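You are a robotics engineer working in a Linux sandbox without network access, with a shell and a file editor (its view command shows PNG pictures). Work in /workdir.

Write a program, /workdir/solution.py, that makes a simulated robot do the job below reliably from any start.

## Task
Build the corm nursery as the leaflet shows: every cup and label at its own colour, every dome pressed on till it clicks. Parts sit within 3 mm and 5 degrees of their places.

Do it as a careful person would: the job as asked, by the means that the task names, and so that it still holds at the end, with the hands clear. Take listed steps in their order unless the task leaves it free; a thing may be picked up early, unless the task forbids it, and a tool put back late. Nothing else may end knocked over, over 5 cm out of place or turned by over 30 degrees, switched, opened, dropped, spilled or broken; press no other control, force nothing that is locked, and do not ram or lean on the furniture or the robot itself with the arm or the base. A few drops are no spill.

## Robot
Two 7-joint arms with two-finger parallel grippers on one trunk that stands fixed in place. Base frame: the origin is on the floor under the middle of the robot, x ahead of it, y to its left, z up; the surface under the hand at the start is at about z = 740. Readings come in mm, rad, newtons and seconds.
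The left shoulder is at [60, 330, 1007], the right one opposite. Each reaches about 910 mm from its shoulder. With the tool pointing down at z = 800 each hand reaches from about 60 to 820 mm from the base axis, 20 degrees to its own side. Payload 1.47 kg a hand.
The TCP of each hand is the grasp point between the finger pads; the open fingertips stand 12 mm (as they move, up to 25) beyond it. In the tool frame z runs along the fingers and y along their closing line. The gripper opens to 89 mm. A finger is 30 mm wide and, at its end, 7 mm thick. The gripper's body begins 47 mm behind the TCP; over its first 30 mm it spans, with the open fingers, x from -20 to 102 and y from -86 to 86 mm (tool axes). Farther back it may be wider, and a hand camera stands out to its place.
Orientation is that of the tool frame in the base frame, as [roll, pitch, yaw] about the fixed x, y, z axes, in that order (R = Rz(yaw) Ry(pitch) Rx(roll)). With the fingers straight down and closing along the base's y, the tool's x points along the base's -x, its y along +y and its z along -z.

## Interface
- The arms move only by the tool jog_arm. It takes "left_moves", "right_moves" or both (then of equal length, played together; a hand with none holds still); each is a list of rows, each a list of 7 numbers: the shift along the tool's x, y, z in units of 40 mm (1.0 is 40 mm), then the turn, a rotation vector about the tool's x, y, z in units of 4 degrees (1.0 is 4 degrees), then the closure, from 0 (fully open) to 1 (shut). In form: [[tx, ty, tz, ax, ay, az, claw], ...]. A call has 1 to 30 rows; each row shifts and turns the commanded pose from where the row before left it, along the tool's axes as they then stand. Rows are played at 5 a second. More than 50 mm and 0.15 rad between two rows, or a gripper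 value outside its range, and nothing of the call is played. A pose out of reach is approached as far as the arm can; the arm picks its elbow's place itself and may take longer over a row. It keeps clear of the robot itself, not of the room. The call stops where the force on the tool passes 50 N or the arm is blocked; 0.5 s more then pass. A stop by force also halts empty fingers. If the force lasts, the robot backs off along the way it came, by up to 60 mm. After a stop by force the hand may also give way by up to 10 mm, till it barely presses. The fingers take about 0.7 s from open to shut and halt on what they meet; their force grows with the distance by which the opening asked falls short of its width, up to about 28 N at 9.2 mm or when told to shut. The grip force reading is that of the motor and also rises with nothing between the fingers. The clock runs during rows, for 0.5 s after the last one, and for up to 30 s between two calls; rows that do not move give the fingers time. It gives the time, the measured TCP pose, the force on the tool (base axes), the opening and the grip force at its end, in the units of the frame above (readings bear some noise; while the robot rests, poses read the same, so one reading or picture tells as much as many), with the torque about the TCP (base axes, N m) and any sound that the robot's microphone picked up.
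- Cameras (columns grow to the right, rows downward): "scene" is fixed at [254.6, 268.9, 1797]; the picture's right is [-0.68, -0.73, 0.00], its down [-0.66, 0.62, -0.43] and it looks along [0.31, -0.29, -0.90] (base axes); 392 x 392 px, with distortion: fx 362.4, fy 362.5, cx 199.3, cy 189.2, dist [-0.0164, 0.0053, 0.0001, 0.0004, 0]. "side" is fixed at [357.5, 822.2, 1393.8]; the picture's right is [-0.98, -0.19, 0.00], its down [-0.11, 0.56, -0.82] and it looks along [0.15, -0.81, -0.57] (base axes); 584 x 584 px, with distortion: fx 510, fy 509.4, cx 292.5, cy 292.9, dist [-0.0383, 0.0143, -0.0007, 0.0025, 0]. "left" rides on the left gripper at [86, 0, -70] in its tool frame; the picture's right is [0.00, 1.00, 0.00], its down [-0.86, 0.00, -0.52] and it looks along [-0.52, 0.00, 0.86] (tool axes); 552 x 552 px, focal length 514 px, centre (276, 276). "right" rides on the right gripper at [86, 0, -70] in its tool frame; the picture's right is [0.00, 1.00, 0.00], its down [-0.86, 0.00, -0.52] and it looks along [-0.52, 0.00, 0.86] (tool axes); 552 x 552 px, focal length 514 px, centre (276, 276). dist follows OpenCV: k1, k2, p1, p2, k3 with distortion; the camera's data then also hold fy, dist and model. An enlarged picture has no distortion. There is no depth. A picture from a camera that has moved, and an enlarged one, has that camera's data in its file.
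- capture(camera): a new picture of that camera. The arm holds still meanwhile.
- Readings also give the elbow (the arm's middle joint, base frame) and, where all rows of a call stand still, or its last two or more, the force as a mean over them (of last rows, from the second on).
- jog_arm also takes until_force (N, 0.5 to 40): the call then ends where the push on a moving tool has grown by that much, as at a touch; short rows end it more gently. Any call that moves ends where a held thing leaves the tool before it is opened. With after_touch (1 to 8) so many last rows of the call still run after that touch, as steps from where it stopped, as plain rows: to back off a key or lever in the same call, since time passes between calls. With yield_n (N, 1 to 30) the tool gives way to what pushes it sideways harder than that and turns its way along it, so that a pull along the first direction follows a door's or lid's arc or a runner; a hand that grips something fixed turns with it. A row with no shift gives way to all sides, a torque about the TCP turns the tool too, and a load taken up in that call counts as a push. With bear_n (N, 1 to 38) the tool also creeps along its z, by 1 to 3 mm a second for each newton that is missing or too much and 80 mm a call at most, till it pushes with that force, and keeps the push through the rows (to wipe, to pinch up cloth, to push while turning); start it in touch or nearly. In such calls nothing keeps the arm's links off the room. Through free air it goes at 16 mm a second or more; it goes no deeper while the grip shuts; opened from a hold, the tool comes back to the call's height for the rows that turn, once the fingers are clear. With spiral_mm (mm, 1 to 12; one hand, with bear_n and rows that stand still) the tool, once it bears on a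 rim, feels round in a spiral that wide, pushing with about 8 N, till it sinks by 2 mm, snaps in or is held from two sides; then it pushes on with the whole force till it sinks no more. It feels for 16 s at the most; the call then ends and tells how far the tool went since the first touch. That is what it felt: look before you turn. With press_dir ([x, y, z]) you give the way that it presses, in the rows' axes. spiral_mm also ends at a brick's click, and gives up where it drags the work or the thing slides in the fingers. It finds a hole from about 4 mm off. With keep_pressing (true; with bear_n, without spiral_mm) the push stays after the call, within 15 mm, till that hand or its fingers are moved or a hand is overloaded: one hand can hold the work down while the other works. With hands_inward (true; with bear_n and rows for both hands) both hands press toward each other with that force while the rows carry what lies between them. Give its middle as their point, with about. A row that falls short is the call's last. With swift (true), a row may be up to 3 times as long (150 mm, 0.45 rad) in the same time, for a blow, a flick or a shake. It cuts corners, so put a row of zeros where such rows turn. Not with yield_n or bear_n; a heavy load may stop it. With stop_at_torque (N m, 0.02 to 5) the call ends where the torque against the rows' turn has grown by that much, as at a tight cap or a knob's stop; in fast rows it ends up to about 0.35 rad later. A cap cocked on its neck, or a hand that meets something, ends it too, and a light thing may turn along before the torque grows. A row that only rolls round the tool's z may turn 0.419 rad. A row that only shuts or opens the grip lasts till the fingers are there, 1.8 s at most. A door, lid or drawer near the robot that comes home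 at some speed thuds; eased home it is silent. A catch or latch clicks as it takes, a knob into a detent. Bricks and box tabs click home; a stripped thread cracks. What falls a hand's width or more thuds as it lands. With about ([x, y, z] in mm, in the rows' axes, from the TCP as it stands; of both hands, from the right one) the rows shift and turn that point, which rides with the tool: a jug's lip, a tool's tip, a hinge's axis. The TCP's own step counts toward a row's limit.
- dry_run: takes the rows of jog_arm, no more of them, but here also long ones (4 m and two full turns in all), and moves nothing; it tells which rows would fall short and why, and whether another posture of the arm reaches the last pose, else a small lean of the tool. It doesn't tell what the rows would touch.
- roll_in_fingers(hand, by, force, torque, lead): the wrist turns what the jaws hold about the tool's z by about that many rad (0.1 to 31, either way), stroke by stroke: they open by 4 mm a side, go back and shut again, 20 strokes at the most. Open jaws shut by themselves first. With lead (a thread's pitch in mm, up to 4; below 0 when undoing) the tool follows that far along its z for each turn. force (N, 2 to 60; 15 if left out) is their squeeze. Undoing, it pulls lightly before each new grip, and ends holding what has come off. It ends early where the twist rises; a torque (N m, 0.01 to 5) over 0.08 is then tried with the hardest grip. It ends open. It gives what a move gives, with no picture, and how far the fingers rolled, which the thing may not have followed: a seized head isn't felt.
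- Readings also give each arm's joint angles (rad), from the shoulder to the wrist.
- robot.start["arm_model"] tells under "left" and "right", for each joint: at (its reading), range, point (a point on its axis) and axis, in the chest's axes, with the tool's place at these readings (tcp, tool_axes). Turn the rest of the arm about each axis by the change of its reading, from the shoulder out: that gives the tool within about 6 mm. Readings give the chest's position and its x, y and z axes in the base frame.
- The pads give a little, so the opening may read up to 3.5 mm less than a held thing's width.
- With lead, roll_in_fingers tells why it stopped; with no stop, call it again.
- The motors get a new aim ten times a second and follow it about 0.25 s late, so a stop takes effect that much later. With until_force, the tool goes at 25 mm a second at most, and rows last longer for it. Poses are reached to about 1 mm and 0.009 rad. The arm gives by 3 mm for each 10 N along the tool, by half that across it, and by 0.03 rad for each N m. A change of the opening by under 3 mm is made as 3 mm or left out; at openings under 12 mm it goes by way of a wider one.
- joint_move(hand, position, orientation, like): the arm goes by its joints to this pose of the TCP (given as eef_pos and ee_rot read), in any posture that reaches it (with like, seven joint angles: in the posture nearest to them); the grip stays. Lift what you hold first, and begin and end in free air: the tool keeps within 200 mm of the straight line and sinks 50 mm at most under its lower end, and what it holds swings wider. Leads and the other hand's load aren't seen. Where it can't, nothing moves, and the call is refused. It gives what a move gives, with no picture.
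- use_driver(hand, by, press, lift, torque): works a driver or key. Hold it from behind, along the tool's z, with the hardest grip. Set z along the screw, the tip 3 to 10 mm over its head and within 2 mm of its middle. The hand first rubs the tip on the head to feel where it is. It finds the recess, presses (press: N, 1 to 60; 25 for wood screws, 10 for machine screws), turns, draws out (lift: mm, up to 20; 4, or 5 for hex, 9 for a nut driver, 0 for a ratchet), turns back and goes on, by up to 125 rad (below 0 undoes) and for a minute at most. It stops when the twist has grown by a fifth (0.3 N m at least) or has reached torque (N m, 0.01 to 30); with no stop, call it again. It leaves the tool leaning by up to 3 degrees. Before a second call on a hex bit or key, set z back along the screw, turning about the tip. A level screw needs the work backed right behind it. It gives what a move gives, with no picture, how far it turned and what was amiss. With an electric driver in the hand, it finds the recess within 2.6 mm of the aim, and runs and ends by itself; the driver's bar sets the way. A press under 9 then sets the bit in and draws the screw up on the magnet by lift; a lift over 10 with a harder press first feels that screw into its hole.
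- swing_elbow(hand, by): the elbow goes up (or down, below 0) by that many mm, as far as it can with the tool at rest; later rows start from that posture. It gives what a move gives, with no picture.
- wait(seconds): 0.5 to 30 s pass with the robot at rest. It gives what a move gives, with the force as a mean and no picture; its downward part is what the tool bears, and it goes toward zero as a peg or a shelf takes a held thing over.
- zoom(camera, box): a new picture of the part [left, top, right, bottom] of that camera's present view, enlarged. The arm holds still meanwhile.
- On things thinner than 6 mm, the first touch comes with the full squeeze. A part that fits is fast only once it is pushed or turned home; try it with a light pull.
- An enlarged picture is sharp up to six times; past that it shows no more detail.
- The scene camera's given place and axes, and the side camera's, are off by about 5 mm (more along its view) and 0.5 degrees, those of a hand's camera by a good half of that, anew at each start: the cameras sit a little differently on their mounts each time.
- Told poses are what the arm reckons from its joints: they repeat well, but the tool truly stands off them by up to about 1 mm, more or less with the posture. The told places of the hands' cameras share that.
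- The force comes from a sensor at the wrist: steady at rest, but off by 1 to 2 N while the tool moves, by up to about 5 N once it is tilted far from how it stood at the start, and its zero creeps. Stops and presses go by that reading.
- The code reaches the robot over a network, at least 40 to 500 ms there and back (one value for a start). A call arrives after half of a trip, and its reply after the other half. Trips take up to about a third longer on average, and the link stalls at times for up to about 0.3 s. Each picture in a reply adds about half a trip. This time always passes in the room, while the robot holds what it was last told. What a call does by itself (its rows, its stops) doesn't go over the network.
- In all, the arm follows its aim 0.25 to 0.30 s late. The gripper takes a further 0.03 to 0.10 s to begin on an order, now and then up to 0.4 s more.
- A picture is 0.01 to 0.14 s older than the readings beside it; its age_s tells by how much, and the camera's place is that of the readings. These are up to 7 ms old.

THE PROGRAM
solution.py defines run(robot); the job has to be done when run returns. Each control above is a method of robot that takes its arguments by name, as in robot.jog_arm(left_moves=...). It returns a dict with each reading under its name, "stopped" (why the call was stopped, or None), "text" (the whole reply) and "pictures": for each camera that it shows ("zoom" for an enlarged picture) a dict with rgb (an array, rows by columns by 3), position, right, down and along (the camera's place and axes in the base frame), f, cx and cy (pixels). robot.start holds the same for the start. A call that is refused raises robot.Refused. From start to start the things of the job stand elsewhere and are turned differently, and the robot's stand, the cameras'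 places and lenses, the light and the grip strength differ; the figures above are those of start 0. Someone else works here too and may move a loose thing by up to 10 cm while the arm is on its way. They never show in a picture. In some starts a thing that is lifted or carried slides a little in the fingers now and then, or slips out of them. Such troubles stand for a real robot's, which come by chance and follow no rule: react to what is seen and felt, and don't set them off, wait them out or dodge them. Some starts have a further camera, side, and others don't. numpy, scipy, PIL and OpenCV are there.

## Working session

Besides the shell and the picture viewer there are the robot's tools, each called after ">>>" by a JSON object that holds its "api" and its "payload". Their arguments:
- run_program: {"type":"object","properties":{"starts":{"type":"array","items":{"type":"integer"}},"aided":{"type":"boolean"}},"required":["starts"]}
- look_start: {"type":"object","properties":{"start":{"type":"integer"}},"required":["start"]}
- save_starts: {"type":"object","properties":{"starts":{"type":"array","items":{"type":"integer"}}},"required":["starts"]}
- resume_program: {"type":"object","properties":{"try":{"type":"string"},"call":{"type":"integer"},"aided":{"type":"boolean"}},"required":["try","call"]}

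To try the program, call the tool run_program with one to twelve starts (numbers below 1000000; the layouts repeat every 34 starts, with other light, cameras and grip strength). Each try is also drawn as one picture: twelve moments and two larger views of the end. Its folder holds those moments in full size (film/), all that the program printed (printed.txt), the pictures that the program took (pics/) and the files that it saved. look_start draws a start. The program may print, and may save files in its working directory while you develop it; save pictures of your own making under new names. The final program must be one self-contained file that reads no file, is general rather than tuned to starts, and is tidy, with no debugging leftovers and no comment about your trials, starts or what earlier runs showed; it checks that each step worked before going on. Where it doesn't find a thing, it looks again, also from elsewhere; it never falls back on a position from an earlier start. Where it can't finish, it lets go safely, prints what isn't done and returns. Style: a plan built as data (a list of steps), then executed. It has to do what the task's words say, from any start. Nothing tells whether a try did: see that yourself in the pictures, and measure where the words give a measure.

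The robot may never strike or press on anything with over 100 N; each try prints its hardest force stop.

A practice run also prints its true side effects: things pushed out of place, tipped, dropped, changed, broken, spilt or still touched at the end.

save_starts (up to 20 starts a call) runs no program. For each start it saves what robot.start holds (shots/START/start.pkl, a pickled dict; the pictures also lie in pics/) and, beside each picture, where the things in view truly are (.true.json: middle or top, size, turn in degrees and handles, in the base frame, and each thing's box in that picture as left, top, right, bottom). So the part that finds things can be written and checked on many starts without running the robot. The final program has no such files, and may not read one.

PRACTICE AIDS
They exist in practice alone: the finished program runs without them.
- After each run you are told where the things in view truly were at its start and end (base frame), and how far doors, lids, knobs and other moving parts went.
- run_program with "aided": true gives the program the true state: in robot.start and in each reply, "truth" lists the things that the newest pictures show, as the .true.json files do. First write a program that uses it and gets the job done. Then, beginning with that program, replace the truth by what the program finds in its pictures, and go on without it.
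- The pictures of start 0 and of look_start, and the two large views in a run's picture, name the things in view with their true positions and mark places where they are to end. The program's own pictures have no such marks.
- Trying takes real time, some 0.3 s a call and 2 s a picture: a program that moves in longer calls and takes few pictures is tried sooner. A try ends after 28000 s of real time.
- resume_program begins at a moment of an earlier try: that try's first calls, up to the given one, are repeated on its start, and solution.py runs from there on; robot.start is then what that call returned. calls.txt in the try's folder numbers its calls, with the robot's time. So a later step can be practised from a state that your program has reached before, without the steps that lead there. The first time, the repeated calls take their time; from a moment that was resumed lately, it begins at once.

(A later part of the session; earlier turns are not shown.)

>>> {"api": "run_program", "payload": {"starts": [95,96,97,98], "aided": true}}

```text
start 95: the program ran to its end; ended at 7887 s after 3029 calls; force stops 0; side effects: none; picture: runs/047_start95/film.png
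truly, at the start (base frame, mm): nursery base middle [515.0, -121.0, 750.0], turned -27.0 degrees; deck leg middle [433.0, -371.0, 760.0], turned 46.0 degrees; deck leg middle [803.0, -472.0, 760.0], turned 112.0 degrees; deck leg middle [797.0, -293.0, 760.0], turned 9.0 degrees; deck leg middle [606.0, -492.0, 760.0], turned 49.0 degrees; cup deck middle [779.0, -100.0, 754.0], turned -89.0 degrees; white corm cup middle [496.0, 77.0, 776.0], turned -144.0 degrees; white corm cup middle [655.0, 187.0, 776.0], turned 130.0 degrees; white corm cup middle [775.0, 143.0, 776.0], turned 173.0 degrees; white name label middle [578.0, 314.0, 787.0], turned -96.0 degrees; purple corm cup middle [526.0, 183.0, 776.0], turned -136.0 degrees; purple corm cup middle [629.0, 105.0, 776.0], turned 167.0 degrees; purple corm cup middle [721.0, 294.0, 776.0], turned -96.0 degrees; purple name label middle [638.0, 308.0, 787.0], turned -96.0 degrees; clear dome middle [496.0, -329.0, 767.0], turned -93.0 degrees; clear dome middle [592.0, -318.0, 767.0], turned 85.0 degrees
truly, at the end (base frame, mm): nursery base middle [518.0, -122.0, 750.0], turned -28.0 degrees; deck leg middle [386.0, -114.0, 766.0], turned 96.0 degrees; deck leg middle [651.0, -130.0, 766.0], turned 78.0 degrees; deck leg middle [601.0, -226.0, 766.0], turned -16.0 degrees; deck leg middle [436.0, -18.0, 766.0], turned -17.0 degrees; cup deck middle [519.0, -123.0, 791.0], turned -27.0 degrees; white corm cup middle [520.0, -164.0, 789.0], turned -150.0 degrees; white corm cup middle [457.0, -132.0, 789.0], turned 97.0 degrees; white corm cup middle [582.0, -196.0, 789.0], turned 137.0 degrees; white name label middle [578.0, 314.0, 787.0], turned -96.0 degrees; purple corm cup middle [616.0, -127.0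, 788.0], turned -155.0 degrees; purple corm cup middle [554.0, -99.0, 789.0], turned -173.0 degrees; purple corm cup middle [491.0, -67.0, 789.0], turned -151.0 degrees; purple name label middle [638.0, 308.0, 787.0], turned -96.0 degrees; clear dome middle [616.0, -125.0, 822.0], turned -121.0 degrees; clear dome middle [554.0, -99.0, 822.0], turned 87.0 degrees
white cup 2 in its ring: the left arm was stopped: stopped in row 6 (left hand): the held 
purple cup 3 in its ring: the cup isn't where it was
no dome loose: a cup wasn't found
purple cup 3 in its ring: a cup wasn't found
purple cup 3 in its ring: a cup wasn't found
purple cup 3 in its ring: a cup wasn't found
purple cup 3 in its ring: a cup wasn't found
purple cup 3 in its ring: a cup wasn't found
purple cup 3 in its ring: a cup wasn't found
purple cup 3 in its ring: a cup wasn't found
purple cup 3 in its ring: a cup wasn't found
purple cup 3 in its ring: a cup wasn't found
purple cup 3 in its ring: a cup wasn't found
purple cup 3 in its ring: a cup wasn't found
purple cup 3 in its ring: a cup wasn't found
purple cup 3 in its ring: a cup wasn't found
purple cup 3 in its ring: a cup wasn't found
purple cup 3 in its ring: a cup wasn't found
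purple cup 3 in its ring: a cup wasn't found
purple cup 3 in its ring: a cup wasn't found
purple cup 3 in its ring: a cup wasn't found
purple cup 3 in its ring: a cup wasn't found
purple cup 3 in its ring: a cup wasn't found
purple cup 3 in its ring: a cup wasn't found
purple cup 3 in its ring: a cup wasn't found
purple cup 3 in its ring: a cup wasn't found
purple cup 3 in its ring: a cup wasn't found
purple cup 3 in its ring: a cup wasn't found
purple cup 3 in its ring: a cup wasn't found
purple cup 3 in its ring: a cup wasn't found
purple cup 3 in its ring: a cup wasn't found
purple cup 3 in its ring: a cup wasn't found
purple cup 3 in its ring: a cup wasn't found
purple cup 3 in its ring: a cup wasn't found
purple cup 3 in its ring: a cup wasn't found
purple cup 3 in its ring: a cup wasn't found
purple cup 3 in its ring: a cup wasn't found
purple cup 3 in its ring: a cup wasn't found
purple cup 3 in its ring: a cup wasn't found
purple cup 3 in its ring: a cup wasn't found
purple cup 3 in its ring: a cup wasn't found
purple cup 3 in its ring: a cup wasn't found
Not done: purple cup 3 in its ring; dome on purple cup 3; no dome loose; look over the fin

start 96: the program ran to its end; ended at 7609 s after 3107 calls; force stops 0; side effects: cn cup white0 is still touched; cn dome2 is still touched; picture: runs/047_start96/film.png
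truly, at the start (base frame, mm): nursery base middle [386.0, 87.0, 750.0], turned 161.0 degrees; deck leg middle [511.0, -93.0, 760.0], turned 66.0 degrees; deck leg middle [502.0, -149.0, 760.0], turned 54.0 degrees; deck leg middle [559.0, -187.0, 760.0], turned 112.0 degrees; deck leg middle [496.0, -239.0, 760.0], turned -18.0 degrees; cup deck middle [695.0, 78.0, 754.0], turned -78.0 degrees; white corm cup middle [468.0, 269.0, 776.0], turned 102.0 degrees; white corm cup middle [605.0, 387.0, 776.0], turned 130.0 degrees; white corm cup middle [763.0, 342.0, 776.0], turned 178.0 degrees; white name label middle [550.0, 493.0, 787.0], turned -117.0 degrees; purple corm cup middle [424.0, 392.0, 776.0], turned 157.0 degrees; purple corm cup middle [612.0, 273.0, 776.0], turned -117.0 degrees; purple corm cup middle [713.0, 413.0, 776.0], turned -99.0 degrees; purple name label middle [604.0, 465.0, 787.0], turned -117.0 degrees; clear dome middle [428.0, -94.0, 767.0], turned -88.0 degrees; clear dome middle [606.0, -112.0, 767.0], turned 90.0 degrees
truly, at the end (base frame, mm): nursery base middle [386.0, 87.0, 750.0], turned 161.0 degrees; deck leg middle [290.0, 177.0, 766.0], turned 117.0 degrees; deck leg middle [254.0, 75.0, 766.0], turned 75.0 degrees; deck leg middle [518.0, 98.0, 766.0], turned 152.0 degrees; deck leg middle [483.0, -4.0, 766.0], turned 12.0 degrees; cup deck middle [386.0, 86.0, 791.0], turned 161.0 degrees; white corm cup middle [173.0, 175.0, 761.0], turned 0.0 degrees; white corm cup middle [389.0, 135.0, 802.0], turned 15.0 degrees; white corm cup middle [445.0, 105.0, 789.0], turned 172.0 degrees; white name label middle [550.0, 493.0, 787.0], turned -117.0 degrees; purple corm cup middle [289.0, 82.0, 789.0], turned 149.0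 degrees; purple corm cup middle [356.0, 58.0, 789.0], turned -99.0 degrees; purple corm cup middle [422.0, 36.0, 789.0], turned -130.0 degrees; purple name label middle [604.0, 465.0, 787.0], turned -117.0 degrees; clear dome middle [356.0, 58.0, 822.0], turned -77.0 degrees; clear dome middle [422.0, 36.0, 822.0], turned 128.0 degrees
dome on white cup 1 pressed till it clicks: the right arm fell short
no dome loose: a cup wasn't found
white cup 2 in its ring: a cup wasn't found
white cup 2 in its ring: a cup wasn't found
white cup 2 in its ring: a cup wasn't found
white cup 2 in its ring: a cup wasn't found
white cup 2 in its ring: a cup wasn't found
white cup 2 in its ring: a cup wasn't found
white cup 2 in its ring: a cup wasn't found
white cup 2 in its ring: a cup wasn't found
white cup 2 in its ring: a cup wasn't found
white cup 2 in its ring: a cup wasn't found
white cup 2 in its ring: a cup wasn't found
white cup 2 in its ring: a cup wasn't found
white cup 2 in its ring: a cup wasn't found
white cup 2 in its ring: a cup wasn't found
white cup 2 in its ring: a cup wasn't found
white cup 2 in its ring: a cup wasn't found
white cup 2 in its ring: a cup wasn't found
white cup 2 in its ring: a cup wasn't found
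white cup 2 in its ring: a cup wasn't found
white cup 2 in its ring: a cup wasn't found
white cup 2 in its ring: a cup wasn't found
white cup 2 in its ring: a cup wasn't found
white cup 2 in its ring: a cup wasn't found
white cup 2 in its ring: a cup wasn't found
white cup 2 in its ring: a cup wasn't found
white cup 2 in its ring: a cup wasn't found
white cup 2 in its ring: a cup wasn't found
white cup 2 in its ring: a cup wasn't found
white cup 2 in its ring: a cup wasn't found
white cup 2 in its ring: a cup wasn't found
white cup 2 in its ring: a cup wasn't found
white cup 2 in its ring: a cup wasn't found
white cup 2 in its ring: a cup wasn't found
white cup 2 in its ring: a cup wasn't found
white cup 2 in its ring: a cup wasn't found
white cup 2 in its ring: a cup wasn't found
white cup 2 in its ring: a cup wasn't found
white cup 2 in its ring: a cup wasn't found
white cup 2 in its ring: a cup wasn't found
white cup 2 in its ring: a cup wasn't found
Not done: white cup 2 in its ring; white cup 3 in its ring; dome on white cup 2; dome on w

start 97: the program ran to its end; ended at 2826 s after 1087 calls; force stops 0; side effects: cn cup white2 is still touched; cn dome4 is still touched; picture: runs/047_start97/film.png
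truly, at the start (base frame, mm): nursery base middle [484.0, 85.0, 750.0], turned -17.0 degrees; deck leg middle [336.0, -230.0, 760.0], turned -63.0 degrees; deck leg middle [701.0, -93.0, 760.0], turned 9.0 degrees; deck leg middle [537.0, -176.0, 760.0], turned -4.0 degrees; deck leg middle [733.0, -157.0, 760.0], turned 30.0 degrees; cup deck middle [763.0, 83.0, 754.0], turned -94.0 degrees; white corm cup middle [484.0, 317.0, 776.0], turned 108.0 degrees; white corm cup middle [643.0, 394.0, 776.0], turned 104.0 degrees; white corm cup middle [685.0, 308.0, 776.0], turned 171.0 degrees; white name label middle [544.0, 479.0, 787.0], turned -74.0 degrees; purple corm cup middle [565.0, 406.0, 776.0], turned -167.0 degrees; purple corm cup middle [572.0, 285.0, 776.0], turned 114.0 degrees; purple corm cup middle [786.0, 323.0, 776.0], turned 172.0 degrees; purple name label middle [601.0, 495.0, 787.0], turned -74.0 degrees; clear dome middle [452.0, -114.0, 767.0], turned 53.0 degrees; clear dome middle [541.0, -89.0, 767.0], turned 79.0 degrees
truly, at the end (base frame, mm): nursery base middle [483.0, 85.0, 750.0], turned -17.0 degrees; deck leg middle [351.0, 70.0, 766.0], turned -29.0 degrees; deck leg middle [582.0, -3.0, 766.0], turned 18.0 degrees; deck leg middle [384.0, 173.0, 766.0], turned 38.0 degrees; deck leg middle [615.0, 100.0, 766.0], turned 60.0 degrees; cup deck middle [482.0, 85.0, 791.0], turned 163.0 degrees; white corm cup middle [407.0, 146.0, 789.0], turned 82.0 degrees; white corm cup middle [542.0, 105.0, 789.0], turned 128.0 degrees; white corm cup middle [775.0, 388.0, 1021.0], turned 3.0 degrees; white name label middle [543.0, 479.0, 787.0], turned -74.0 degrees; purple corm cup middle [453.0, 57.0, 789.0], turned -141.0 degrees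; purple corm cup middle [483.0, 112.0, 814.0], turned 6.0 degrees; purple corm cup middle [393.0, 88.0, 802.0], turned 162.0 degrees; purple name label middle [601.0, 495.0, 787.0], turned -74.0 degrees; clear dome middle [467.0, 136.0, 800.0], turned 14.0 degrees; clear dome middle [461.0, 205.0, 764.0], turned 1.0 degrees
moved
white cup 2 in its ring: row 1 steps farther than a row can; nothing moved
white cup 2 in its ring: row 1 steps farther than a row can; nothing moved
white cup 2 in its ring: row 1 steps farther than a row can; nothing moved
white cup 2 in its ring: row 1 steps farther than a row can; nothing moved
white cup 2 in its ring: row 1 steps farther than a row can; nothing moved
white cup 2 in its ring: row 1 steps farther than a row can; nothing moved
white cup 2 in its ring: row 1 steps farther than a row can; nothing moved
white cup 2 in its ring: row 1 steps farther than a row can; nothing moved
white cup 2 in its ring: row 1 steps farther than a row can; nothing moved
white cup 2 in its ring: row 1 steps farther than a row can; nothing moved
white cup 2 in its ring: row 1 steps farther than a row can; nothing moved
white cup 2 in its ring: row 1 steps farther than a row can; nothing moved
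white cup 2 in its ring: row 1 steps farther than a row can; nothing moved
white cup 2 in its ring: row 1 steps farther than a row can; nothing moved
white cup 2 in its ring: row 1 steps farther than a row can; nothing moved
white cup 2 in its ring: row 1 steps farther than a row can; nothing moved
white cup 2 in its ring: row 1 steps farther than a row can; nothing moved
white cup 2 in its ring: row 1 steps farther than a row can; nothing moved
white cup 2 in its ring: row 1 steps farther than a row can; nothing moved
white cup 2 in its ring: row 1 steps farther than a row can; nothing moved
white cup 2 in its ring: row 1 steps farther than a row can; nothing moved
white cup 2 in its ring: row 1 steps farther than a row can; nothing moved
white cup 2 in its ring: row 1 steps farther than a row can; nothing moved
white cup 2 in its ring: row 1 steps farther than a row can; nothing moved
white cup 2 in its ring: row 1 steps farther than a row can; nothing moved
white cup 2 in its ring: row 1 steps farther than a row can; nothing moved
white cup 2 in its ring: row 1 steps farther than a row can; nothing moved
white cup 2 in its ring: row 1 steps farther than a row can; nothing moved
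white cup 2 in its ring: row 1 steps farther than a row can; nothing moved
while clearing the hands: row 1 steps farther than a row can; nothing moved
while clearing the hands: row 1 steps farther than a row can; nothing moved
while clearing the hands: row 1 steps farther than a row can; nothing moved
Not done: white cup 2 in its ring; purple cup 1 in its ring; purple cup 3 in its ring; dom

start 98: the program ran to its end; ended at 10078 s after 4296 calls; force stops 1, the hardest at 50 N; side effects: none; picture: runs/047_start98/film.png
truly, at the start (base frame, mm): nursery base middle [522.0, -3.0, 750.0], turned -89.0 degrees; deck leg middle [383.0, -79.0, 760.0], turned -38.0 degrees; deck leg middle [574.0, -191.0, 760.0], turned 23.0 degrees; deck leg middle [429.0, -300.0, 760.0], turned -180.0 degrees; deck leg middle [754.0, -256.0, 760.0], turned -79.0 degrees; cup deck middle [713.0, -11.0, 754.0], turned -93.0 degrees; white corm cup middle [366.0, 164.0, 776.0], turned 2.0 degrees; white corm cup middle [642.0, 298.0, 776.0], turned 129.0 degrees; white corm cup middle [745.0, 178.0, 776.0], turned -175.0 degrees; white name label middle [458.0, 362.0, 787.0], turned -67.0 degrees; purple corm cup middle [426.0, 246.0, 776.0], turned 8.0 degrees; purple corm cup middle [664.0, 181.0, 776.0], turned -119.0 degrees; purple corm cup middle [731.0, 308.0, 776.0], turned 140.0 degrees; purple name label middle [513.0, 386.0, 787.0], turned -67.0 degrees; clear dome middle [377.0, -219.0, 767.0], turned 133.0 degrees; clear dome middle [496.0, -222.0, 767.0], turned 72.0 degrees
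truly, at the end (base frame, mm): nursery base middle [524.0, -2.0, 750.0], turned -88.0 degrees; deck leg middle [467.0, 117.0, 766.0], turned -13.0 degrees; deck leg middle [581.0, -122.0, 766.0], turned 17.0 degrees; deck leg middle [473.0, -125.0, 766.0], turned -168.0 degrees; deck leg middle [574.0, 120.0, 766.0], turned -51.0 degrees; cup deck middle [524.0, -3.0, 791.0], turned -88.0 degrees; white corm cup middle [489.0, -24.0, 789.0], turned 131.0 degrees; white corm cup middle [487.0, 46.0, 789.0], turned 81.0 degrees; white corm cup middle [490.0, -94.0, 789.0], turned 12.0 degrees; white name label middle [458.0, 362.0, 787.0], turned -67.0 degrees; purple corm cup middle [921.0, -409.0, 765.0], turned -35.0 degrees; purple corm cup middle [560.0, -22.0, 789.0], turned -78.0 degrees; purple corm cup middle [559.0, 49.0, 789.0], turned 81.0 degrees; purple name label middle [513.0, 386.0, 787.0], turned -67.0 degrees; clear dome middle [560.0, -22.0, 822.0], turned -138.0 degrees; clear dome middle [559.0, 49.0, 822.0], turned 112.0 degrees
p 3 in its ring: the hand met something on its way to the capped cup
purple cup 3 in its ring: the hand met something on its way to the capped cup
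purple cup 3 in its ring: the hand met something on its way to the capped cup
purple cup 3 in its ring: the hand met something on its way to the capped cup
purple cup 3 in its ring: the hand met something on its way to the capped cup
purple cup 3 in its ring: the hand met something on its way to the capped cup
purple cup 3 in its ring: the hand met something on its way to the capped cup
purple cup 3 in its ring: the hand met something on its way to the capped cup
purple cup 3 in its ring: the hand met something on its way to the capped cup
purple cup 3 in its ring: the hand met something on its way to the capped cup
purple cup 3 in its ring: the hand met something on its way to the capped cup
purple cup 3 in its ring: the hand met something on its way to the capped cup
purple cup 3 in its ring: the hand met something on its way to the capped cup
purple cup 3 in its ring: the hand met something on its way to the capped cup
purple cup 3 in its ring: the hand met something on its way to the capped cup
purple cup 3 in its ring: the hand met something on its way to the capped cup
purple cup 3 in its ring: the hand met something on its way to the capped cup
purple cup 3 in its ring: the hand met something on its way to the capped cup
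purple cup 3 in its ring: the hand met something on its way to the capped cup
purple cup 3 in its ring: the hand met something on its way to the capped cup
purple cup 3 in its ring: the hand met something on its way to the capped cup
purple cup 3 in its ring: the hand met something on its way to the capped cup
purple cup 3 in its ring: the hand met something on its way to the capped cup
purple cup 3 in its ring: the hand met something on its way to the capped cup
purple cup 3 in its ring: the hand met something on its way to the capped cup
purple cup 3 in its ring: the hand met something on its way to the capped cup
purple cup 3 in its ring: the hand met something on its way to the capped cup
purple cup 3 in its ring: the hand met something on its way to the capped cup
purple cup 3 in its ring: the hand met something on its way to the capped cup
purple cup 3 in its ring: the hand met something on its way to the capped cup
purple cup 3 in its ring: the hand met something on its way to the capped cup
Not done: purple cup 3 in its ring; dome on purple cup 3; no dome loose; look over the fin
```

```bash
cd /workdir; for s in 95 96 97 98; do echo == $s; grep -c CYCLE runs/047_start$s/dbg.txt; grep -n "EVENT\|later\|STATS\|heard" runs/047_start$s/dbg.txt | sed 's/ off \[[^]]*\]//' | cut -c1-210 | head -24; grep -n "!!" runs/047_start$s/dbg.txt | head -6; done
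```

```text
== 95
8
530:    t1207 5r  (455.3 -130.3 873.5 yaw 2.7 lean 0.7) F [0.1, 0.7, 19.2] op 0.0 ['heard: snap'][0.4 0.0 0.1 2.3 0.0 0.8 0.4]
548:    t1239 5r  (517.0 -162.6 873.4 yaw 2.7 lean 0.8) F [-0.2, 0.3, 19.6] op 0.0 ['heard: snap'][0.3 0.2 0.0 2.1 -0.0 0.8 0.3]
566:    t1270 6r  (579.3 -194.4 873.2 yaw 2.2 lean 1.1) F [0.3, 0.2, 20.5] op 0.0 ['heard: snap'][0.3 0.3 -0.0 1.9 0.0 0.9 0.2]
584:    t1303 6r  (487.5 -66.6 873.5 yaw -7.3 lean 1.3) F [2.5, 0.2, 19.1] op 0.0 ['heard: snap'][0.5 0.2 0.1 2.1 -0.0 0.8 0.7]
602:    t1334 6r  (550.4 -99.2 873.5 yaw 2.5 lean 1.3) F [1.8, 0.2, 19.9] op 0.0 ['heard: snap'][0.4 0.3 0.1 1.9 -0.0 0.9 0.4]
620:    t1366 6r  (613.3 -131.9 873.5 yaw 2.3 lean 0.9) F [0.0, -0.2, 19.5] op 0.0 ['heard: snap'][0.3 0.5 0.0 1.7 -0.0 1.0 0.3]
681:EVENT 6 dome 0 mode 1 touch [] release [('white ', [-51, -36, 49], 1, -4)]
682:   later []
691:    t1556 6r  (518.4 -163.3 895.5 yaw 2.5 lean 0.1) F [0.2, 0.2, 0.4] op 0.0 ['heard: pop'][0.3 0.1 0.1 2.1 -0.0 0.9 0.3]
692:EVENT 7 dome 1 mode 2 touch [] release [('white ', [23, -36, 53], 6, 21), ('white ', [89, -36, 52], 3, 3), ('purple', [88, 42, 49], 7, -17), ('purple', [-50, 34, 51], 2, 11), ('clear ', [88, 44, 83], 10, -2
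693:   later [('white ', [22, -37, 49], 4, 1), ('white ', [91, -36, 49], 4, 8), ('clear ', [89, 41, 83], 3, -4), ('clear ', [22, 37, 81], 4, 0)]
179:!! put: the left arm was stopped: stopped in row 6 (left hand): the held thing left the tool; the commanded pose is now the measured one
331:!! pick: the cup isn't where it was
756:!! search: a cup wasn't found
803:!! search: a cup wasn't found
850:!! search: a cup wasn't found
897:!! search: a cup wasn't found
== 96
15
477:    t984 6r  (446.2 103.3 872.7 yaw 40.8 lean 1.1) F [1.0, -1.0, 20.0] op 0.0 ['heard: snap'][0.8 0.4 -0.0 1.7 0.0 0.9 0.1]
495:    t1014 7r  (379.8 125.6 872.9 yaw 30.6 lean 1.2) F [0.7, -0.5, 19.0] op 0.0 ['heard: snap'][0.9 0.4 0.0 1.8 -0.0 0.9 0.4]
513:    t1044 6r  (314.0 148.3 872.9 yaw 20.4 lean 1.2) F [0.8, -0.6, 19.8] op 0.0 ['heard: snap'][1.0 0.3 0.1 1.9 -0.0 0.9 0.7]
531:    t1074 6r  (421.6 35.1 873.0 yaw 60.7 lean 1.1) F [0.2, -0.7, 20.2] op 0.0 ['heard: snap'][0.7 0.2 0.1 2.0 -0.0 0.9 -0.2]
549:    t1103 6r  (355.9 57.5 872.8 yaw 30.8 lean 0.9) F [0.1, -0.9, 18.4] op 0.0 ['heard: snap'][0.8 0.2 0.1 2.1 -0.0 0.8 0.4]
567:    t1132 6r  (290.3 81.0 872.8 yaw 10.6 lean 0.9) F [-0.3, -0.5, 17.6] op 0.0 ['heard: snap'][0.9 0.1 0.2 2.2 -0.0 0.8 0.9]
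590:EVENT 1 dome 1 mode 1 touch [] release [('white ', [21, -38, 49], 2, -11), ('purple', [-50, 45, 62], 16, 13), ('clear ', [-51, 61, 90], 26, 22)]
591:   later []
667:EVENT 6 dome 0 mode 1 touch [] release [('white ', [-51, -34, 49], 1, -11)]
668:   later []
719:EVENT 12 dome 0 mode 2 touch [] release [('white ', [-50, -36, 49], 2, -15)]
720:   later []
737:EVENT 14 dome 2 mode 1 touch [] release [('white ', [259, -90, 22], 180, -84), ('white ', [14, -46, 62], 18, -63), ('white ', [-49, -35, 49], 1, 21), ('purple', [90, 37, 50], 1, -24), ('purple', [-50, 38, 5
738:   later [('purple', [89, 38, 49], 1, -4), ('purple', [-50, 38, 49], 1, 12), ('clear ', [-50, 38, 82], 0, 12)]
425:!! press_home: the right arm fell short
827:!! search: a cup wasn't found
880:!! search: a cup wasn't found
933:!! search: a cup wasn't found
984:!! search: a cup wasn't found
1035:!! search: a cup wasn't found
== 97
2
628:    t1481 6r  (542.5 102.9 872.5 yaw 2.8 lean 1.3) F [1.0, 0.9, 17.8] op 0.0 ['heard: snap'][0.7 0.7 0.0 1.3 0.0 1.1 0.7]
647:    t1512 6r  (476.3 123.8 872.8 yaw 12.9 lean 1.2) F [1.1, 1.6, 18.4] op 0.0 ['heard: snap'][0.8 0.6 0.1 1.5 -0.0 1.0 0.6]
665:    t1543 6r  (408.9 144.3 872.7 yaw 12.9 lean 1.3) F [0.8, 1.6, 17.9] op 0.0 ['heard: snap'][0.9 0.5 0.1 1.7 -0.0 1.0 0.7]
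684:    t1573 6r  (522.0 34.2 872.6 yaw 3.2 lean 1.0) F [0.8, -0.5, 18.6] op 0.0 ['heard: snap'][0.7 0.5 0.0 1.7 -0.0 1.0 0.6]
703:    t1603 6r  (454.6 55.6 872.9 yaw 12.9 lean 1.1) F [-0.2, -0.7, 19.5] op 0.0 ['heard: snap'][0.7 0.4 0.1 1.9 -0.0 0.9 0.6]
721:    t1632 7r  (387.5 75.5 872.7 yaw 12.9 lean 0.9) F [0.6, 0.9, 18.3] op 0.0 ['heard: snap'][0.8 0.3 0.1 2.0 -0.0 0.9 0.7]
744:    t1685 6r  (475.7 123.5 892.7 yaw 12.8 lean 0.0) F [0.5, 0.0, -0.5] op 0.0 ['heard: pop, thud'][0.7 0.6 0.1 1.5 -0.1 1.1 0.6]
745:EVENT 1 dome 1 mode 1 touch [] release [('white ', [-46, -37, 51], 5, 21), ('white ', [-255, -344, 25], 372, -79), ('purple', [25, 37, 52], 6, 1), ('purple', [-48, 37, 50], 1, -3), ('purple', [93, 39, 53], 
746:   later [('white ', [91, -36, 49], 2, -4), ('white ', [-49, -35, 49], 4, 2), ('white ', [-269, -360, 25], 21, -8), ('purple', [21, 36, 50], 4, 0), ('purple', [-48, 37, 50], 0, -3), ('purple', [92, 36, 49],
749:    t1695 5r  (475.4 123.7 1020.0 yaw 12.7 lean 0.0) F [0.4, 0.3, -0.5] op 8.0 ['heard: pop'][0.7 0.5 0.1 1.2 -0.1 1.4 0.6]
269:!! fit: no hand gets both to a cup and to its seat
466:!! put: the right arm was stopped: stopped in row 6 (right hand): the held thing left the tool; the commanded pose is now the measured one
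527:!! set_down: the dome had to be laid down another way round
== 98
51
425:    t797 6r  (485.3 45.3 873.3 yaw -8.6 lean 0.8) F [-0.5, 0.6, 19.9] op 0.0 ['heard: snap'][0.6 0.2 0.0 2.0 -0.0 0.9 0.5]
443:    t826 6r  (487.2 -25.0 872.9 yaw -8.7 lean 1.1) F [0.1, -0.3, 20.7] op 0.0 ['heard: snap'][0.6 0.4 0.1 1.8 -0.0 0.9 0.6]
461:    t854 7r  (488.3 -94.7 873.0 yaw -8.7 lean 1.3) F [0.8, -1.7, 19.8] op 0.0 ['heard: snap'][0.7 0.5 0.1 1.6 -0.1 1.0 0.7]
480:    t882 7r  (556.1 47.2 873.0 yaw 1.7 lean 1.3) F [-0.3, -0.6, 20.5] op 0.0 ['heard: snap'][0.5 0.4 0.0 1.8 -0.0 0.9 0.6]
498:    t911 6r  (558.8 -22.8 873.1 yaw -8.5 lean 1.1) F [1.3, -0.6, 18.3] op 0.0 ['heard: snap'][0.6 0.6 0.1 1.6 -0.0 1.0 0.5]
517:    t939 7r  (559.9 -92.9 873.1 yaw -8.5 lean 1.3) F [1.2, -1.8, 17.7] op 0.0 ['heard: snap'][0.6 0.7 0.1 1.3 -0.1 1.1 0.6]
587:EVENT 7 dome 1 mode 2 touch [] release [('white ', [19, -36, 49], 0, -5), ('white ', [-52, -36, 51], 3, -27), ('purple', [21, 38, 53], 5, -11), ('purple', [-58, 38, 59], 12, -23), ('clear ', [26, 40, 85], 9
588:   later [('white ', [16, -35, 52], 4, 4), ('white ', [-48, -48, 62], 16, 53), ('purple', [19, 36, 49], 5, 2), ('purple', [-53, 37, 51], 9, 1), ('clear ', [19, 36, 81], 9, 1), ('clear ', [-56, 37, 84], 16, 
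707:EVENT 9 dome 3 mode 1 touch [] release [('purple', [-52, 39, 52], 4, -1), ('clear ', [-54, 41, 84], 6, 0)]
708:   later [('purple', [-51, 37, 49], 4, 1), ('clear ', [-51, 37, 82], 6, 0)]
892:EVENT 27 dome 3 mode 1 touch [] release [('white ', [-46, -35, 55], 7, 41), ('purple', [-52, 36, 52], 3, -25), ('clear ', [-48, 36, 85], 5, -24)]
893:   later [('white ', [-50, -37, 49], 7, -2), ('white ', [91, -36, 49], 2, 96), ('purple', [-51, 36, 49], 3, -19), ('clear ', [-51, 36, 82], 4, -19)]
1013:EVENT 37 dome 1 mode 1 touch [] release [('white ', [20, -36, 49], 1, 4)]
1014:   later []
1039:EVENT 40 dome 4 mode 1 touch [] release [('purple', [21, 35, 52], 4, -1), ('clear ', [24, 32, 84], 7, -1)]
1040:    t2298 17r  (559.3 -19.8 926.4 yaw -8.3 lean 0.0) F [-0.4, -0.6, -0.1] op 0.0 ['heard: pop'][0.6 0.5 0.0 1.5 -0.0 1.2 0.5]
1041:   later [('white ', [-50, -37, 49], 0, -5), ('purple', [20, 37, 49], 3, -1), ('purple', [-52, 32, 48], 4, -22), ('clear ', [20, 37, 82], 6, -1), ('clear ', [-32, 25, 79], 23, 5)]
1140:    t2549 7r  (558.6 47.1 873.6 yaw 1.0 lean 1.1) F [1.7, -0.5, 18.8] op 0.0 ['heard: snap'][0.7 0.6 -0.0 1.5 0.0 1.0 0.6]
1168:EVENT 43 dome 1 mode 2 touch [] release [('white ', [28, -29, 62], 3, -2), ('white ', [-52, -37, 51], 3, 3), ('white ', [90, -38, 49], 1, -3), ('purple', [2, 148, 25], 116, 28), ('purple', [21, 35, 49], 0,
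1169:   later [('purple', [19, 33, 52], 4, 23), ('purple', [-61, 43, 63], 17, -39), ('clear ', [16, 31, 84], 7, 23), ('clear ', [-77, 55, 88], 38, -34)]
1419:EVENT 45 dome 3 mode 1 touch [] release [('purple', [-51, 36, 49], 1, 3), ('clear ', [-51, 36, 81], 1, 4)]
1420:   later []
1497:EVENT 50 dome 2 mode 1 touch [] release [('white ', [28, -27, 62], 18, -44), ('purple', [373, 326, 25], 405, -72)]
1498:   later [('purple', [418, 386, 25], 75, -180)]
1632:!! pick: the hand met something on its way to the capped cup
1746:!! pick: the hand met something on its way to the capped cup
1888:!! pick: the hand met something on its way to the capped cup
1944:!! pick: the hand met something on its way to the capped cup
1998:!! pick: the hand met something on its way to the capped cup
2052:!! pick: the hand met something on its way to the capped cup
```

```bash
cd /workdir; f(){ sed 's/ off \[[^]]*\]//; s/ q\[.*//' | cut -c1-130; }; n=$(grep -n "!! press_home" runs/046_start35/dbg.txt | head -1 | cut -d: -f1); sed -n "$((n-19)),$((n-5))p" runs/046_start35/dbg.txt | f; echo; n=$(grep -n "!! press_home" runs/043_start93/dbg.txt | head -1 | cut -d: -f1); sed -n "$((n-19)),$((n-3))p" runs/043_start93/dbg.txt | f; echo; sed -n 921,944p runs/046_start40/dbg.txt | f; echo; grep -n -B3 -A6 "stopped" runs/046_start54/dbg.txt | head -30 | f
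```

```text
    fit v87 dome (553.8 15.2 795.0 yaw 163.5 lean 0.2) d [0.7 0.1 1. ] r [ 0.1 -0.2 -0. ] m 0.78
    t947 16r unti3.0 (553.5 15.1 875.1 yaw 3.5 lean 0.1) F [-0.9, -0.3, 0.7] op 0.0 ['touch']
    t949 7r  (553.4 15.0 875.0 yaw 3.5 lean 0.2) F [-1.1, -0.8, 5.9] op 0.0 
    t949 lean 8 (553.4 15.0 875.0 yaw 3.5 lean 0.2) push [ 0.3 -0.5  5.7]
    t952 8r  (553.2 14.8 874.8 yaw 3.5 lean 0.6) F [-1.1, -0.4, 12.5] op 0.0 
    t952 lean 14 (553.2 14.8 874.8 yaw 3.5 lean 0.6) push [ 0.3 -0.1 12.3]
    t953 6r  (553.2 14.7 874.6 yaw 3.5 lean 0.6) F [-2.0, -0.6, 16.0] op 0.0 
    t953 lean 18 (553.2 14.7 874.6 yaw 3.5 lean 0.6) push [-0.6 -0.3 15.8]
    t955 7r  (552.8 14.4 873.6 yaw 3.5 lean 0.9) F [-1.9, -1.2, 20.6] op 0.0 ['heard: snap'][0.5 0.5 0.1 1.6 -0.1 1.0 0.6]
    t955 lean 22 (552.8 14.4 873.6 yaw 3.5 lean 0.9) push [-0.5 -0.9 20.4]
    t958 11r  (553.0 14.4 873.6 yaw 3.5 lean 0.5) F [-1.3, 0.5, 9.8] op 0.0 
    t958 lean 7.0 (553.0 14.4 873.6 yaw 3.5 lean 0.5) push [0.1 0.8 9.6]
    t960 lean 3.0 (553.3 14.5 873.6 yaw 3.5 lean 0.1) push [-1.  -0.1  6.2]
    t962 lean 1.0 (553.4 13.9 873.9 yaw 3.5 lean 0.1) push [0.3 0.8 2.7]
press_home ['dome on purple cup 2 pressed till it clicks']


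    t2146 10r bear4.0 keepTrue (601.9 -36.0 797.4 yaw -0.1 lean 60.2) F [-1.7, -1.5, 3.7] op 0.0 
   steadies [('right', '(601.9 -36.0 797.4 yaw -0.1 lean 60.2)', '[-0.3 0.8 0.7 1.8 1.0 0.7 -0.7]')]
    t2149 3r  (519.2 620.7 1109.6 yaw 20.0 lean 0.1) F [1.2, 0.6, 1.2] op 0.0 
  look 187 left (566.2 157.3 917.1 yaw -0.1 lean 0.4)
    fit v187 deck (602.6 107.0 777.0 yaw -90.1 lean 0.0) d [-0.1  0.2  0. ] r [0.  0.  0.1] m 0.78
    fit v187 dome (567.6 156.9 794.4 yaw -90.1 lean 0.8) d [ 0.9 -0.2  0.4] r [-0.3 -0.8  0. ] m 0.65
    t2158 16r unti3.0 (566.8 157.0 874.7 yaw -0.1 lean 0.4) F [1.1, 0.8, 1.5] op 0.0 ['touch']
    t2161 8r  (566.6 157.0 874.5 yaw -0.1 lean 0.3) F [0.6, 0.7, 8.2] op 0.0 
    t2161 lean 8 (566.6 157.0 874.5 yaw -0.1 lean 0.3) push [-0.7  0.   7.1]
    t2163 7r  (565.9 157.2 874.3 yaw -0.1 lean 0.6) F [2.2, 0.1, 12.6] op 0.0 
    t2163 lean 14 (565.9 157.2 874.3 yaw -0.1 lean 0.6) push [ 0.9 -0.6 11.5]
    t2165 7r  (566.1 156.9 874.1 yaw -0.1 lean 0.8) F [0.3, 0.7, 18.4] op 0.0 
    t2165 lean 18 (566.1 156.9 874.1 yaw -0.1 lean 0.8) push [-1.   0.  17.3]
    t2167 6r  (565.7 156.9 873.2 yaw -0.0 lean 1.0) F [0.9, 0.7, 20.9] op 0.0 ['heard: snap'][0.3 0.3 -0.0 1.9 0.0 0.9 0.3]
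    t2167 lean 22 (565.7 156.9 873.2 yaw -0.0 lean 1.0) push [-0.4  0.  19.8]
    t2170 11r  (565.8 156.8 873.3 yaw 0.0 lean 0.6) F [3.5, 0.6, 9.5] op 0.0 
    t2170 lean 7.0 (565.8 156.8 873.3 yaw 0.0 lean 0.6) push [ 2.2 -0.1  8.4]
    t2172 lean 3.0 (566.0 156.7 873.3 yaw 0.0 lean 0.3) push [-0.7 -0.1  5.8]
    t2174 lean 1.0 (566.2 156.7 873.3 yaw -0.1 lean 0.3) push [-0.7  0.   2.9]
press_home ['dome on white cup 3 pressed till it clicks']
  look 188 left (565.7 17.2 917.4 yaw -0.4 lean 0.2)
    fit v188 deck (602.5 107.0 777.0 yaw -90.1 lean 0.0) d [-0.  0.  0.] r [-0.  -0.  -0.1] m 0.73
    fit v188 dome (566.5 15.9 794.3 yaw -90.1 lean 0.3) d [-0.3 -0.2  0.3] r [ 0.1  0.3 -0. ] m 0.13
    DOES NOT HOLD

679-  look 124 left (502.3 44.3 917.5 yaw -3.2 lean 0.1)
680-    fit v124 deck (534.6 -6.8 777.0 yaw -93.5 lean 0.0) d [-0.3 -0.1  0. ] r [0. 0. 0.] m 0.88
681-    fit v124 dome (502.2 44.7 793.9 yaw -93.5 lean 0.3) d [-0.  -0.1 -0.1] r [ 0.1 -0.3  0. ] m 0.78
682:    t1473 16r unti3.0 (501.6 44.9 872.8 yaw -3.2 lean 0.2) F [-0.8, 0.6, 0.7] op 0.0 ['stopped in row 11 (left hand): the forc
683-    t1476 7r  (501.4 44.9 872.9 yaw -3.1 lean 0.1) F [-1.2, 0.2, 6.9] op 0.0 
684-    t1476 lean 8 (501.4 44.9 872.9 yaw -3.1 lean 0.1) push [-0.9  0.1  7.2]
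685-    t1478 7r  (500.9 45.1 873.0 yaw -3.2 lean 0.5) F [0.2, -0.4, 12.0] op 0.0 
686-    t1478 lean 14 (500.9 45.1 873.0 yaw -3.2 lean 0.5) push [ 0.5 -0.5 12.3]
687-    t1480 6r  (501.0 44.9 872.9 yaw -3.2 lean 0.5) F [-2.1, 1.2, 18.6] op 0.0 
688-    t1480 lean 18 (501.0 44.9 872.9 yaw -3.2 lean 0.5) push [-1.8  1.1 18.9]sed: invalid option -- '1'
Usage: sed [OPTION]... {script-only-if-no-other-script} [input-file]...

  -n, --quiet, --silent
                 suppress automatic printing of pattern space
      --debug
                 annotate program execution
  -e script, --expression=script
                 add the script to the commands to be executed
  -f script-file, --file=script-file
                 add the contents of script-file to the commands to be executed
  --follow-symlinks
                 follow symlinks when processing in place
  -i[SUFFIX], --in-place[=SUFFIX]
                 edit files in place (makes backup if SUFFIX supplied)
  -l N, --line-length=N
                 specify the desired line-wrap length for the 'l' command
  --posix
                 disable all GNU extensions.
  -E, -r, --regexp-extended
                 use extended regular expressions in the script
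                 (for portability use POSIX -E).
  -s, --separate
                 consider files as separate rather than as a single,
                 continuous long stream.
      --sandbox
                 operate in sandbox mode (disable e/r/w commands).
  -u, --unbuffered
                 load minimal amounts of data from the input files and flush
                 the output buffers more often
  -z, --null-data
                 separate lines by NUL characters
      --help     display this help and exit
      --version  output version information and exit

If no -e, --expression, -f, or --file option is given, then the first
non-option argument is taken as the sed script to interpret.  All
remaining arguments are names of input files; if no input files are
specified, then the standard input is read.

GNU sed home page: <https://www.gnu.org/software/sed/>.
General help using GNU software: <https://www.gnu.org/gethelp/>.
```

```bash
cd /workdir; f(){ sed 's/ off \[[^]]*\]//; s/ q\[.*//' | grep -v "^  look\|^    t[0-9]* 3r.*1[01][0-9][0-9]\.[0-9] yaw\|^empty_hands\|^scan" | cut -c1-${1:-150}; }; sed -n 694,756p runs/047_start95/dbg.txt | f; echo; sed -n 739,827p runs/047_start96/dbg.txt | f | tail -32; echo;  sed -n 415,425p runs/047_start96/dbg.txt | cut -c1-330
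```

```text
    t1565 3r  (518.0 -163.6 930.5 yaw 2.5 lean 0.1) F [0.3, 0.0, 0.5] op 8.0 
take_stock 
base 520,-122 0.82; stand 604,312 0.68
inspect 
    fit v117+ deck (519.7 -122.7 777.0 yaw -27.4 lean 0.0) d [-0.1  0.3 -0. ] r [-0. -0. -0.] m 0.89
    fit v117+ dome (614.5 -129.3 794.6 yaw -27.4 lean 1.2) d [0.4 0.9 0.6] r [-1.2  0.3  0. ] m 0.31
    DOES NOT HOLD
    fit v121+ dome (617.0 -130.6 794.0 yaw -27.4 lean 0.7) d [-0.5 -0.3 -0. ] r [-0.   0.7  0. ] m 0.27
    DOES NOT HOLD
    fit v117+ dome (554.4 -99.5 794.3 yaw -27.4 lean 0.2) d [ 0.3 -0.2  0.3] r [-0.2  0.1  0. ] m 0.79
    fit v117+ dome (491.5 -67.0 794.1 yaw -27.4 lean 0.3) d [0.2 0.  0.1] r [ 0.3  0.  -0. ] m 0.72
    fit v117+ dome (582.6 -196.6 794.4 yaw -27.4 lean 0.4) d [0.3 0.2 0.4] r [-0.4  0.1  0. ] m 0.56
    fit v117+ dome (520.8 -163.9 794.2 yaw -27.4 lean 0.3) d [-0.1 -0.   0.2] r [-0.3 -0.   0. ] m 0.63
    fit v117+ dome (457.9 -132.2 794.0 yaw -27.4 lean 0.1) d [ 0.6  0.1 -0. ] r [ 0.1 -0.  -0. ] m 0.56
    fit v117+ cup (614.5 -130.2 752.2 yaw -27.4 lean 0.2) d [ 0.4 -0.  -0.8] r [-0.2 -0.   0. ] m 0.26
    DOES NOT HOLD
    fit v125+ cup (617.1 -129.6 752.6 yaw -27.4 lean 0.6) d [ 0.3  0.6 -0.4] r [ 0.6 -0.2  0. ] m 0.31
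    DOES NOT HOLD
    fit v117+ deck (519.6 -122.7 777.0 yaw -27.4 lean 0.2) d [-0.1  0.   0. ] r [-0.1 -0.2  0. ] m 0.72
    fit v117+ capped cup (616.7 -128.6 752.9 yaw -27.4 lean 0.5) d [ 0.5  1.6 -0.1] r [-0.3 -0.4  0. ] m 0.33
    DOES NOT HOLD
    fit v117+ cup (614.5 -130.2 752.2 yaw -27.4 lean 0.2) d [ 0.4 -0.  -0.8] r [-0.2 -0.   0. ] m 0.26
    DOES NOT HOLD
    fit v117+ dome (614.6 -129.2 794.5 yaw -27.4 lean 1.0) d [0.5 1.  0.5] r [-1.   0.2 -0. ] m 0.30
    DOES NOT HOLD
search ['cup', 'purple']
   hints [(636, 310, 792, 0.17)]
   hints [(634, 308, 798, 0.23)]
   pose from [634. 308. 798.] 15s
    fit v129+ cup (619.6 309.5 816.9 yaw -14.8 lean 164.0) d [-14.4   1.5  18.9] r [-174.8   22.7   24.5] m 0.27
   pose from [634. 308. 798.] 15s
    fit v129+ capped cup (665.0 305.0 779.8 yaw 173.7 lean 85.4) d [ 31.   -3.  -18.2] r [-118.9    6.5  128.8] m 0.24
!! search: a cup wasn't found

    fit v109+ dome (444.0 105.8 793.6 yaw 160.9 lean 0.2) d [-0.1  0.1 -0.4] r [ 0.1  0.1 -0. ] m 0.62
    fit v109+ cup (313.8 149.5 754.5 yaw 160.9 lean 1.8) d [-0.7  0.7  1.5] r [ 0.7  1.7 -0. ] m 0.23
    DOES NOT HOLD
    fit v121+ cup (314.8 152.2 752.0 yaw 160.9 lean 0.9) d [ 0.3  0.8 -1. ] r [ 0.9 -0.1 -0. ] m 0.21
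    DOES NOT HOLD
    fit v109+ cup (380.8 125.9 751.9 yaw 160.9 lean 0.3) d [ 0.2 -0.  -1.1] r [0.3 0.  0. ] m 0.25
    DOES NOT HOLD
    fit v125+ cup (380.7 130.1 751.9 yaw 160.9 lean 0.1) d [ 0.1  0.3 -1.1] r [ 0.  -0.1  0. ] m 0.23
    DOES NOT HOLD
    fit v109+ deck (385.8 87.4 776.5 yaw 160.9 lean 0.3) d [-0.6  0.1 -0.5] r [ 0.3 -0.   0. ] m 0.65
    fit v109+ capped cup (381.0 124.6 752.9 yaw 160.9 lean 0.5) d [ 0.3 -1.3 -0.1] r [-0.4  0.3 -0. ] m 0.24
    DOES NOT HOLD
    fit v109+ cup (380.8 125.9 751.9 yaw 160.9 lean 0.3) d [ 0.2 -0.  -1.1] r [0.3 0.  0. ] m 0.25
    DOES NOT HOLD
    fit v109+ capped cup (310.0 147.9 752.6 yaw 160.9 lean 1.3) d [-0.4 -0.9 -0.4] r [-0.3  1.3 -0. ] m 0.17
    DOES NOT HOLD
    fit v109+ cup (313.8 149.5 754.5 yaw 160.9 lean 1.8) d [-0.7  0.7  1.5] r [ 0.7  1.7 -0. ] m 0.23
    DOES NOT HOLD
    fit v109+ dome (381.3 126.2 793.0 yaw 160.9 lean 0.9) d [ 0.7  0.3 -1. ] r [-0.5 -0.7  0. ] m 0.22
    DOES NOT HOLD
    fit v109+ dome (313.4 149.1 793.5 yaw 160.9 lean 0.7) d [ 0.2 -0.3 -0.5] r [ 0.5 -0.4  0. ] m 0.16
    DOES NOT HOLD
search ['cup', 'white']
   hints [(410, 142, 822, 0.2)]
   hints [(262, 210, 831, 0.57), (396, 162, 786, 0.37), (170, 254, 768, 0.62)]
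   pose from [396. 162. 786.] 12s
    fit v129+ cup (406.3 156.5 817.6 yaw 48.3 lean 121.3) d [10.3 -5.5 31.6] r [127.3  57.2 -71.6] m 0.41
   pose from [396. 162. 786.] 14s
    fit v129+ capped cup (370.8 123.1 771.7 yaw 37.6 lean 36.2) d [-25.2 -38.9 -14.3] r [-11.9  34.9  36.3] m 0.71
search ['cup', 'white']
   hints []
!! search: a cup wasn't found

    fit v70 dome (290.5 81.9 795.3 yaw 160.8 lean 0.2) d [0.5 0.3 1.3] r [ 0.1 -0.2 -0. ] m 0.82
press_home ['dome on white cup 1 pressed till it clicks']
steady ['dome on white cup 1 pressed till it clicks']
    t824 10r unti3.0 (515.7 59.3 804.3 yaw -49.0 lean 59.9) off [ 0.1  0.5 -0.2] F [-0.3, 2.6, -1.7] op 0.0 
    t827 10r bear4.0 keepTrue (515.9 59.2 801.2 yaw -49.1 lean 59.9) off [ 0.3  0.4 -3.3] F [-1.8, 4.1, 2.7] op 0.0 
   steadies [('left', '(515.9 59.2 801.2 yaw -49.1 lean 59.9)', '[0.5 1.0 -0.4 1.3 1.0 1.8 -1.0]')]
    t830 3r  (520.9 -618.9 1110.0 yaw -20.1 lean 0.4) off [ 0.3  0.7 -0. ] F [0.4, -1.7, 0.3] op 0.0 
posture right [-0.5 0.3 -0.1 1.3 0.0 1.6 -0.2] -> [-0.5 0.3 -0.1 1.3 0.0 1.6 -0.2] False None
    t837 14r  (439.9 92.4 920.9 yaw -19.2 lean 0.1) off [ -0.8 -14.2   3.6] F [0.7, -1.5, -0.4] op 0.0 ['right hand out of reach, approached as far as the arm can: row 9 (row 9: the arm would meet the other arm; short by 14.0 mm and 0.0 rad)'][0.3 0.4 0.6 1.7 -0.3 1.1 1.4]
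    t838 3r  (440.0 93.7 921.4 yaw -19.2 lean 0.1) off [ -0.7 -12.9   4.1] F [0.5, -1.0, 0.5] op 0.0 ['right hand out of reach, approached as far as the arm can: row 1 (row 1: the arm would meet the other arm; short by 14.0 mm and 0.0 rad)'][0.3 0.4 0.6 1.7 -0.3 1.1 1.4]
!! press_home: the right arm fell short
```

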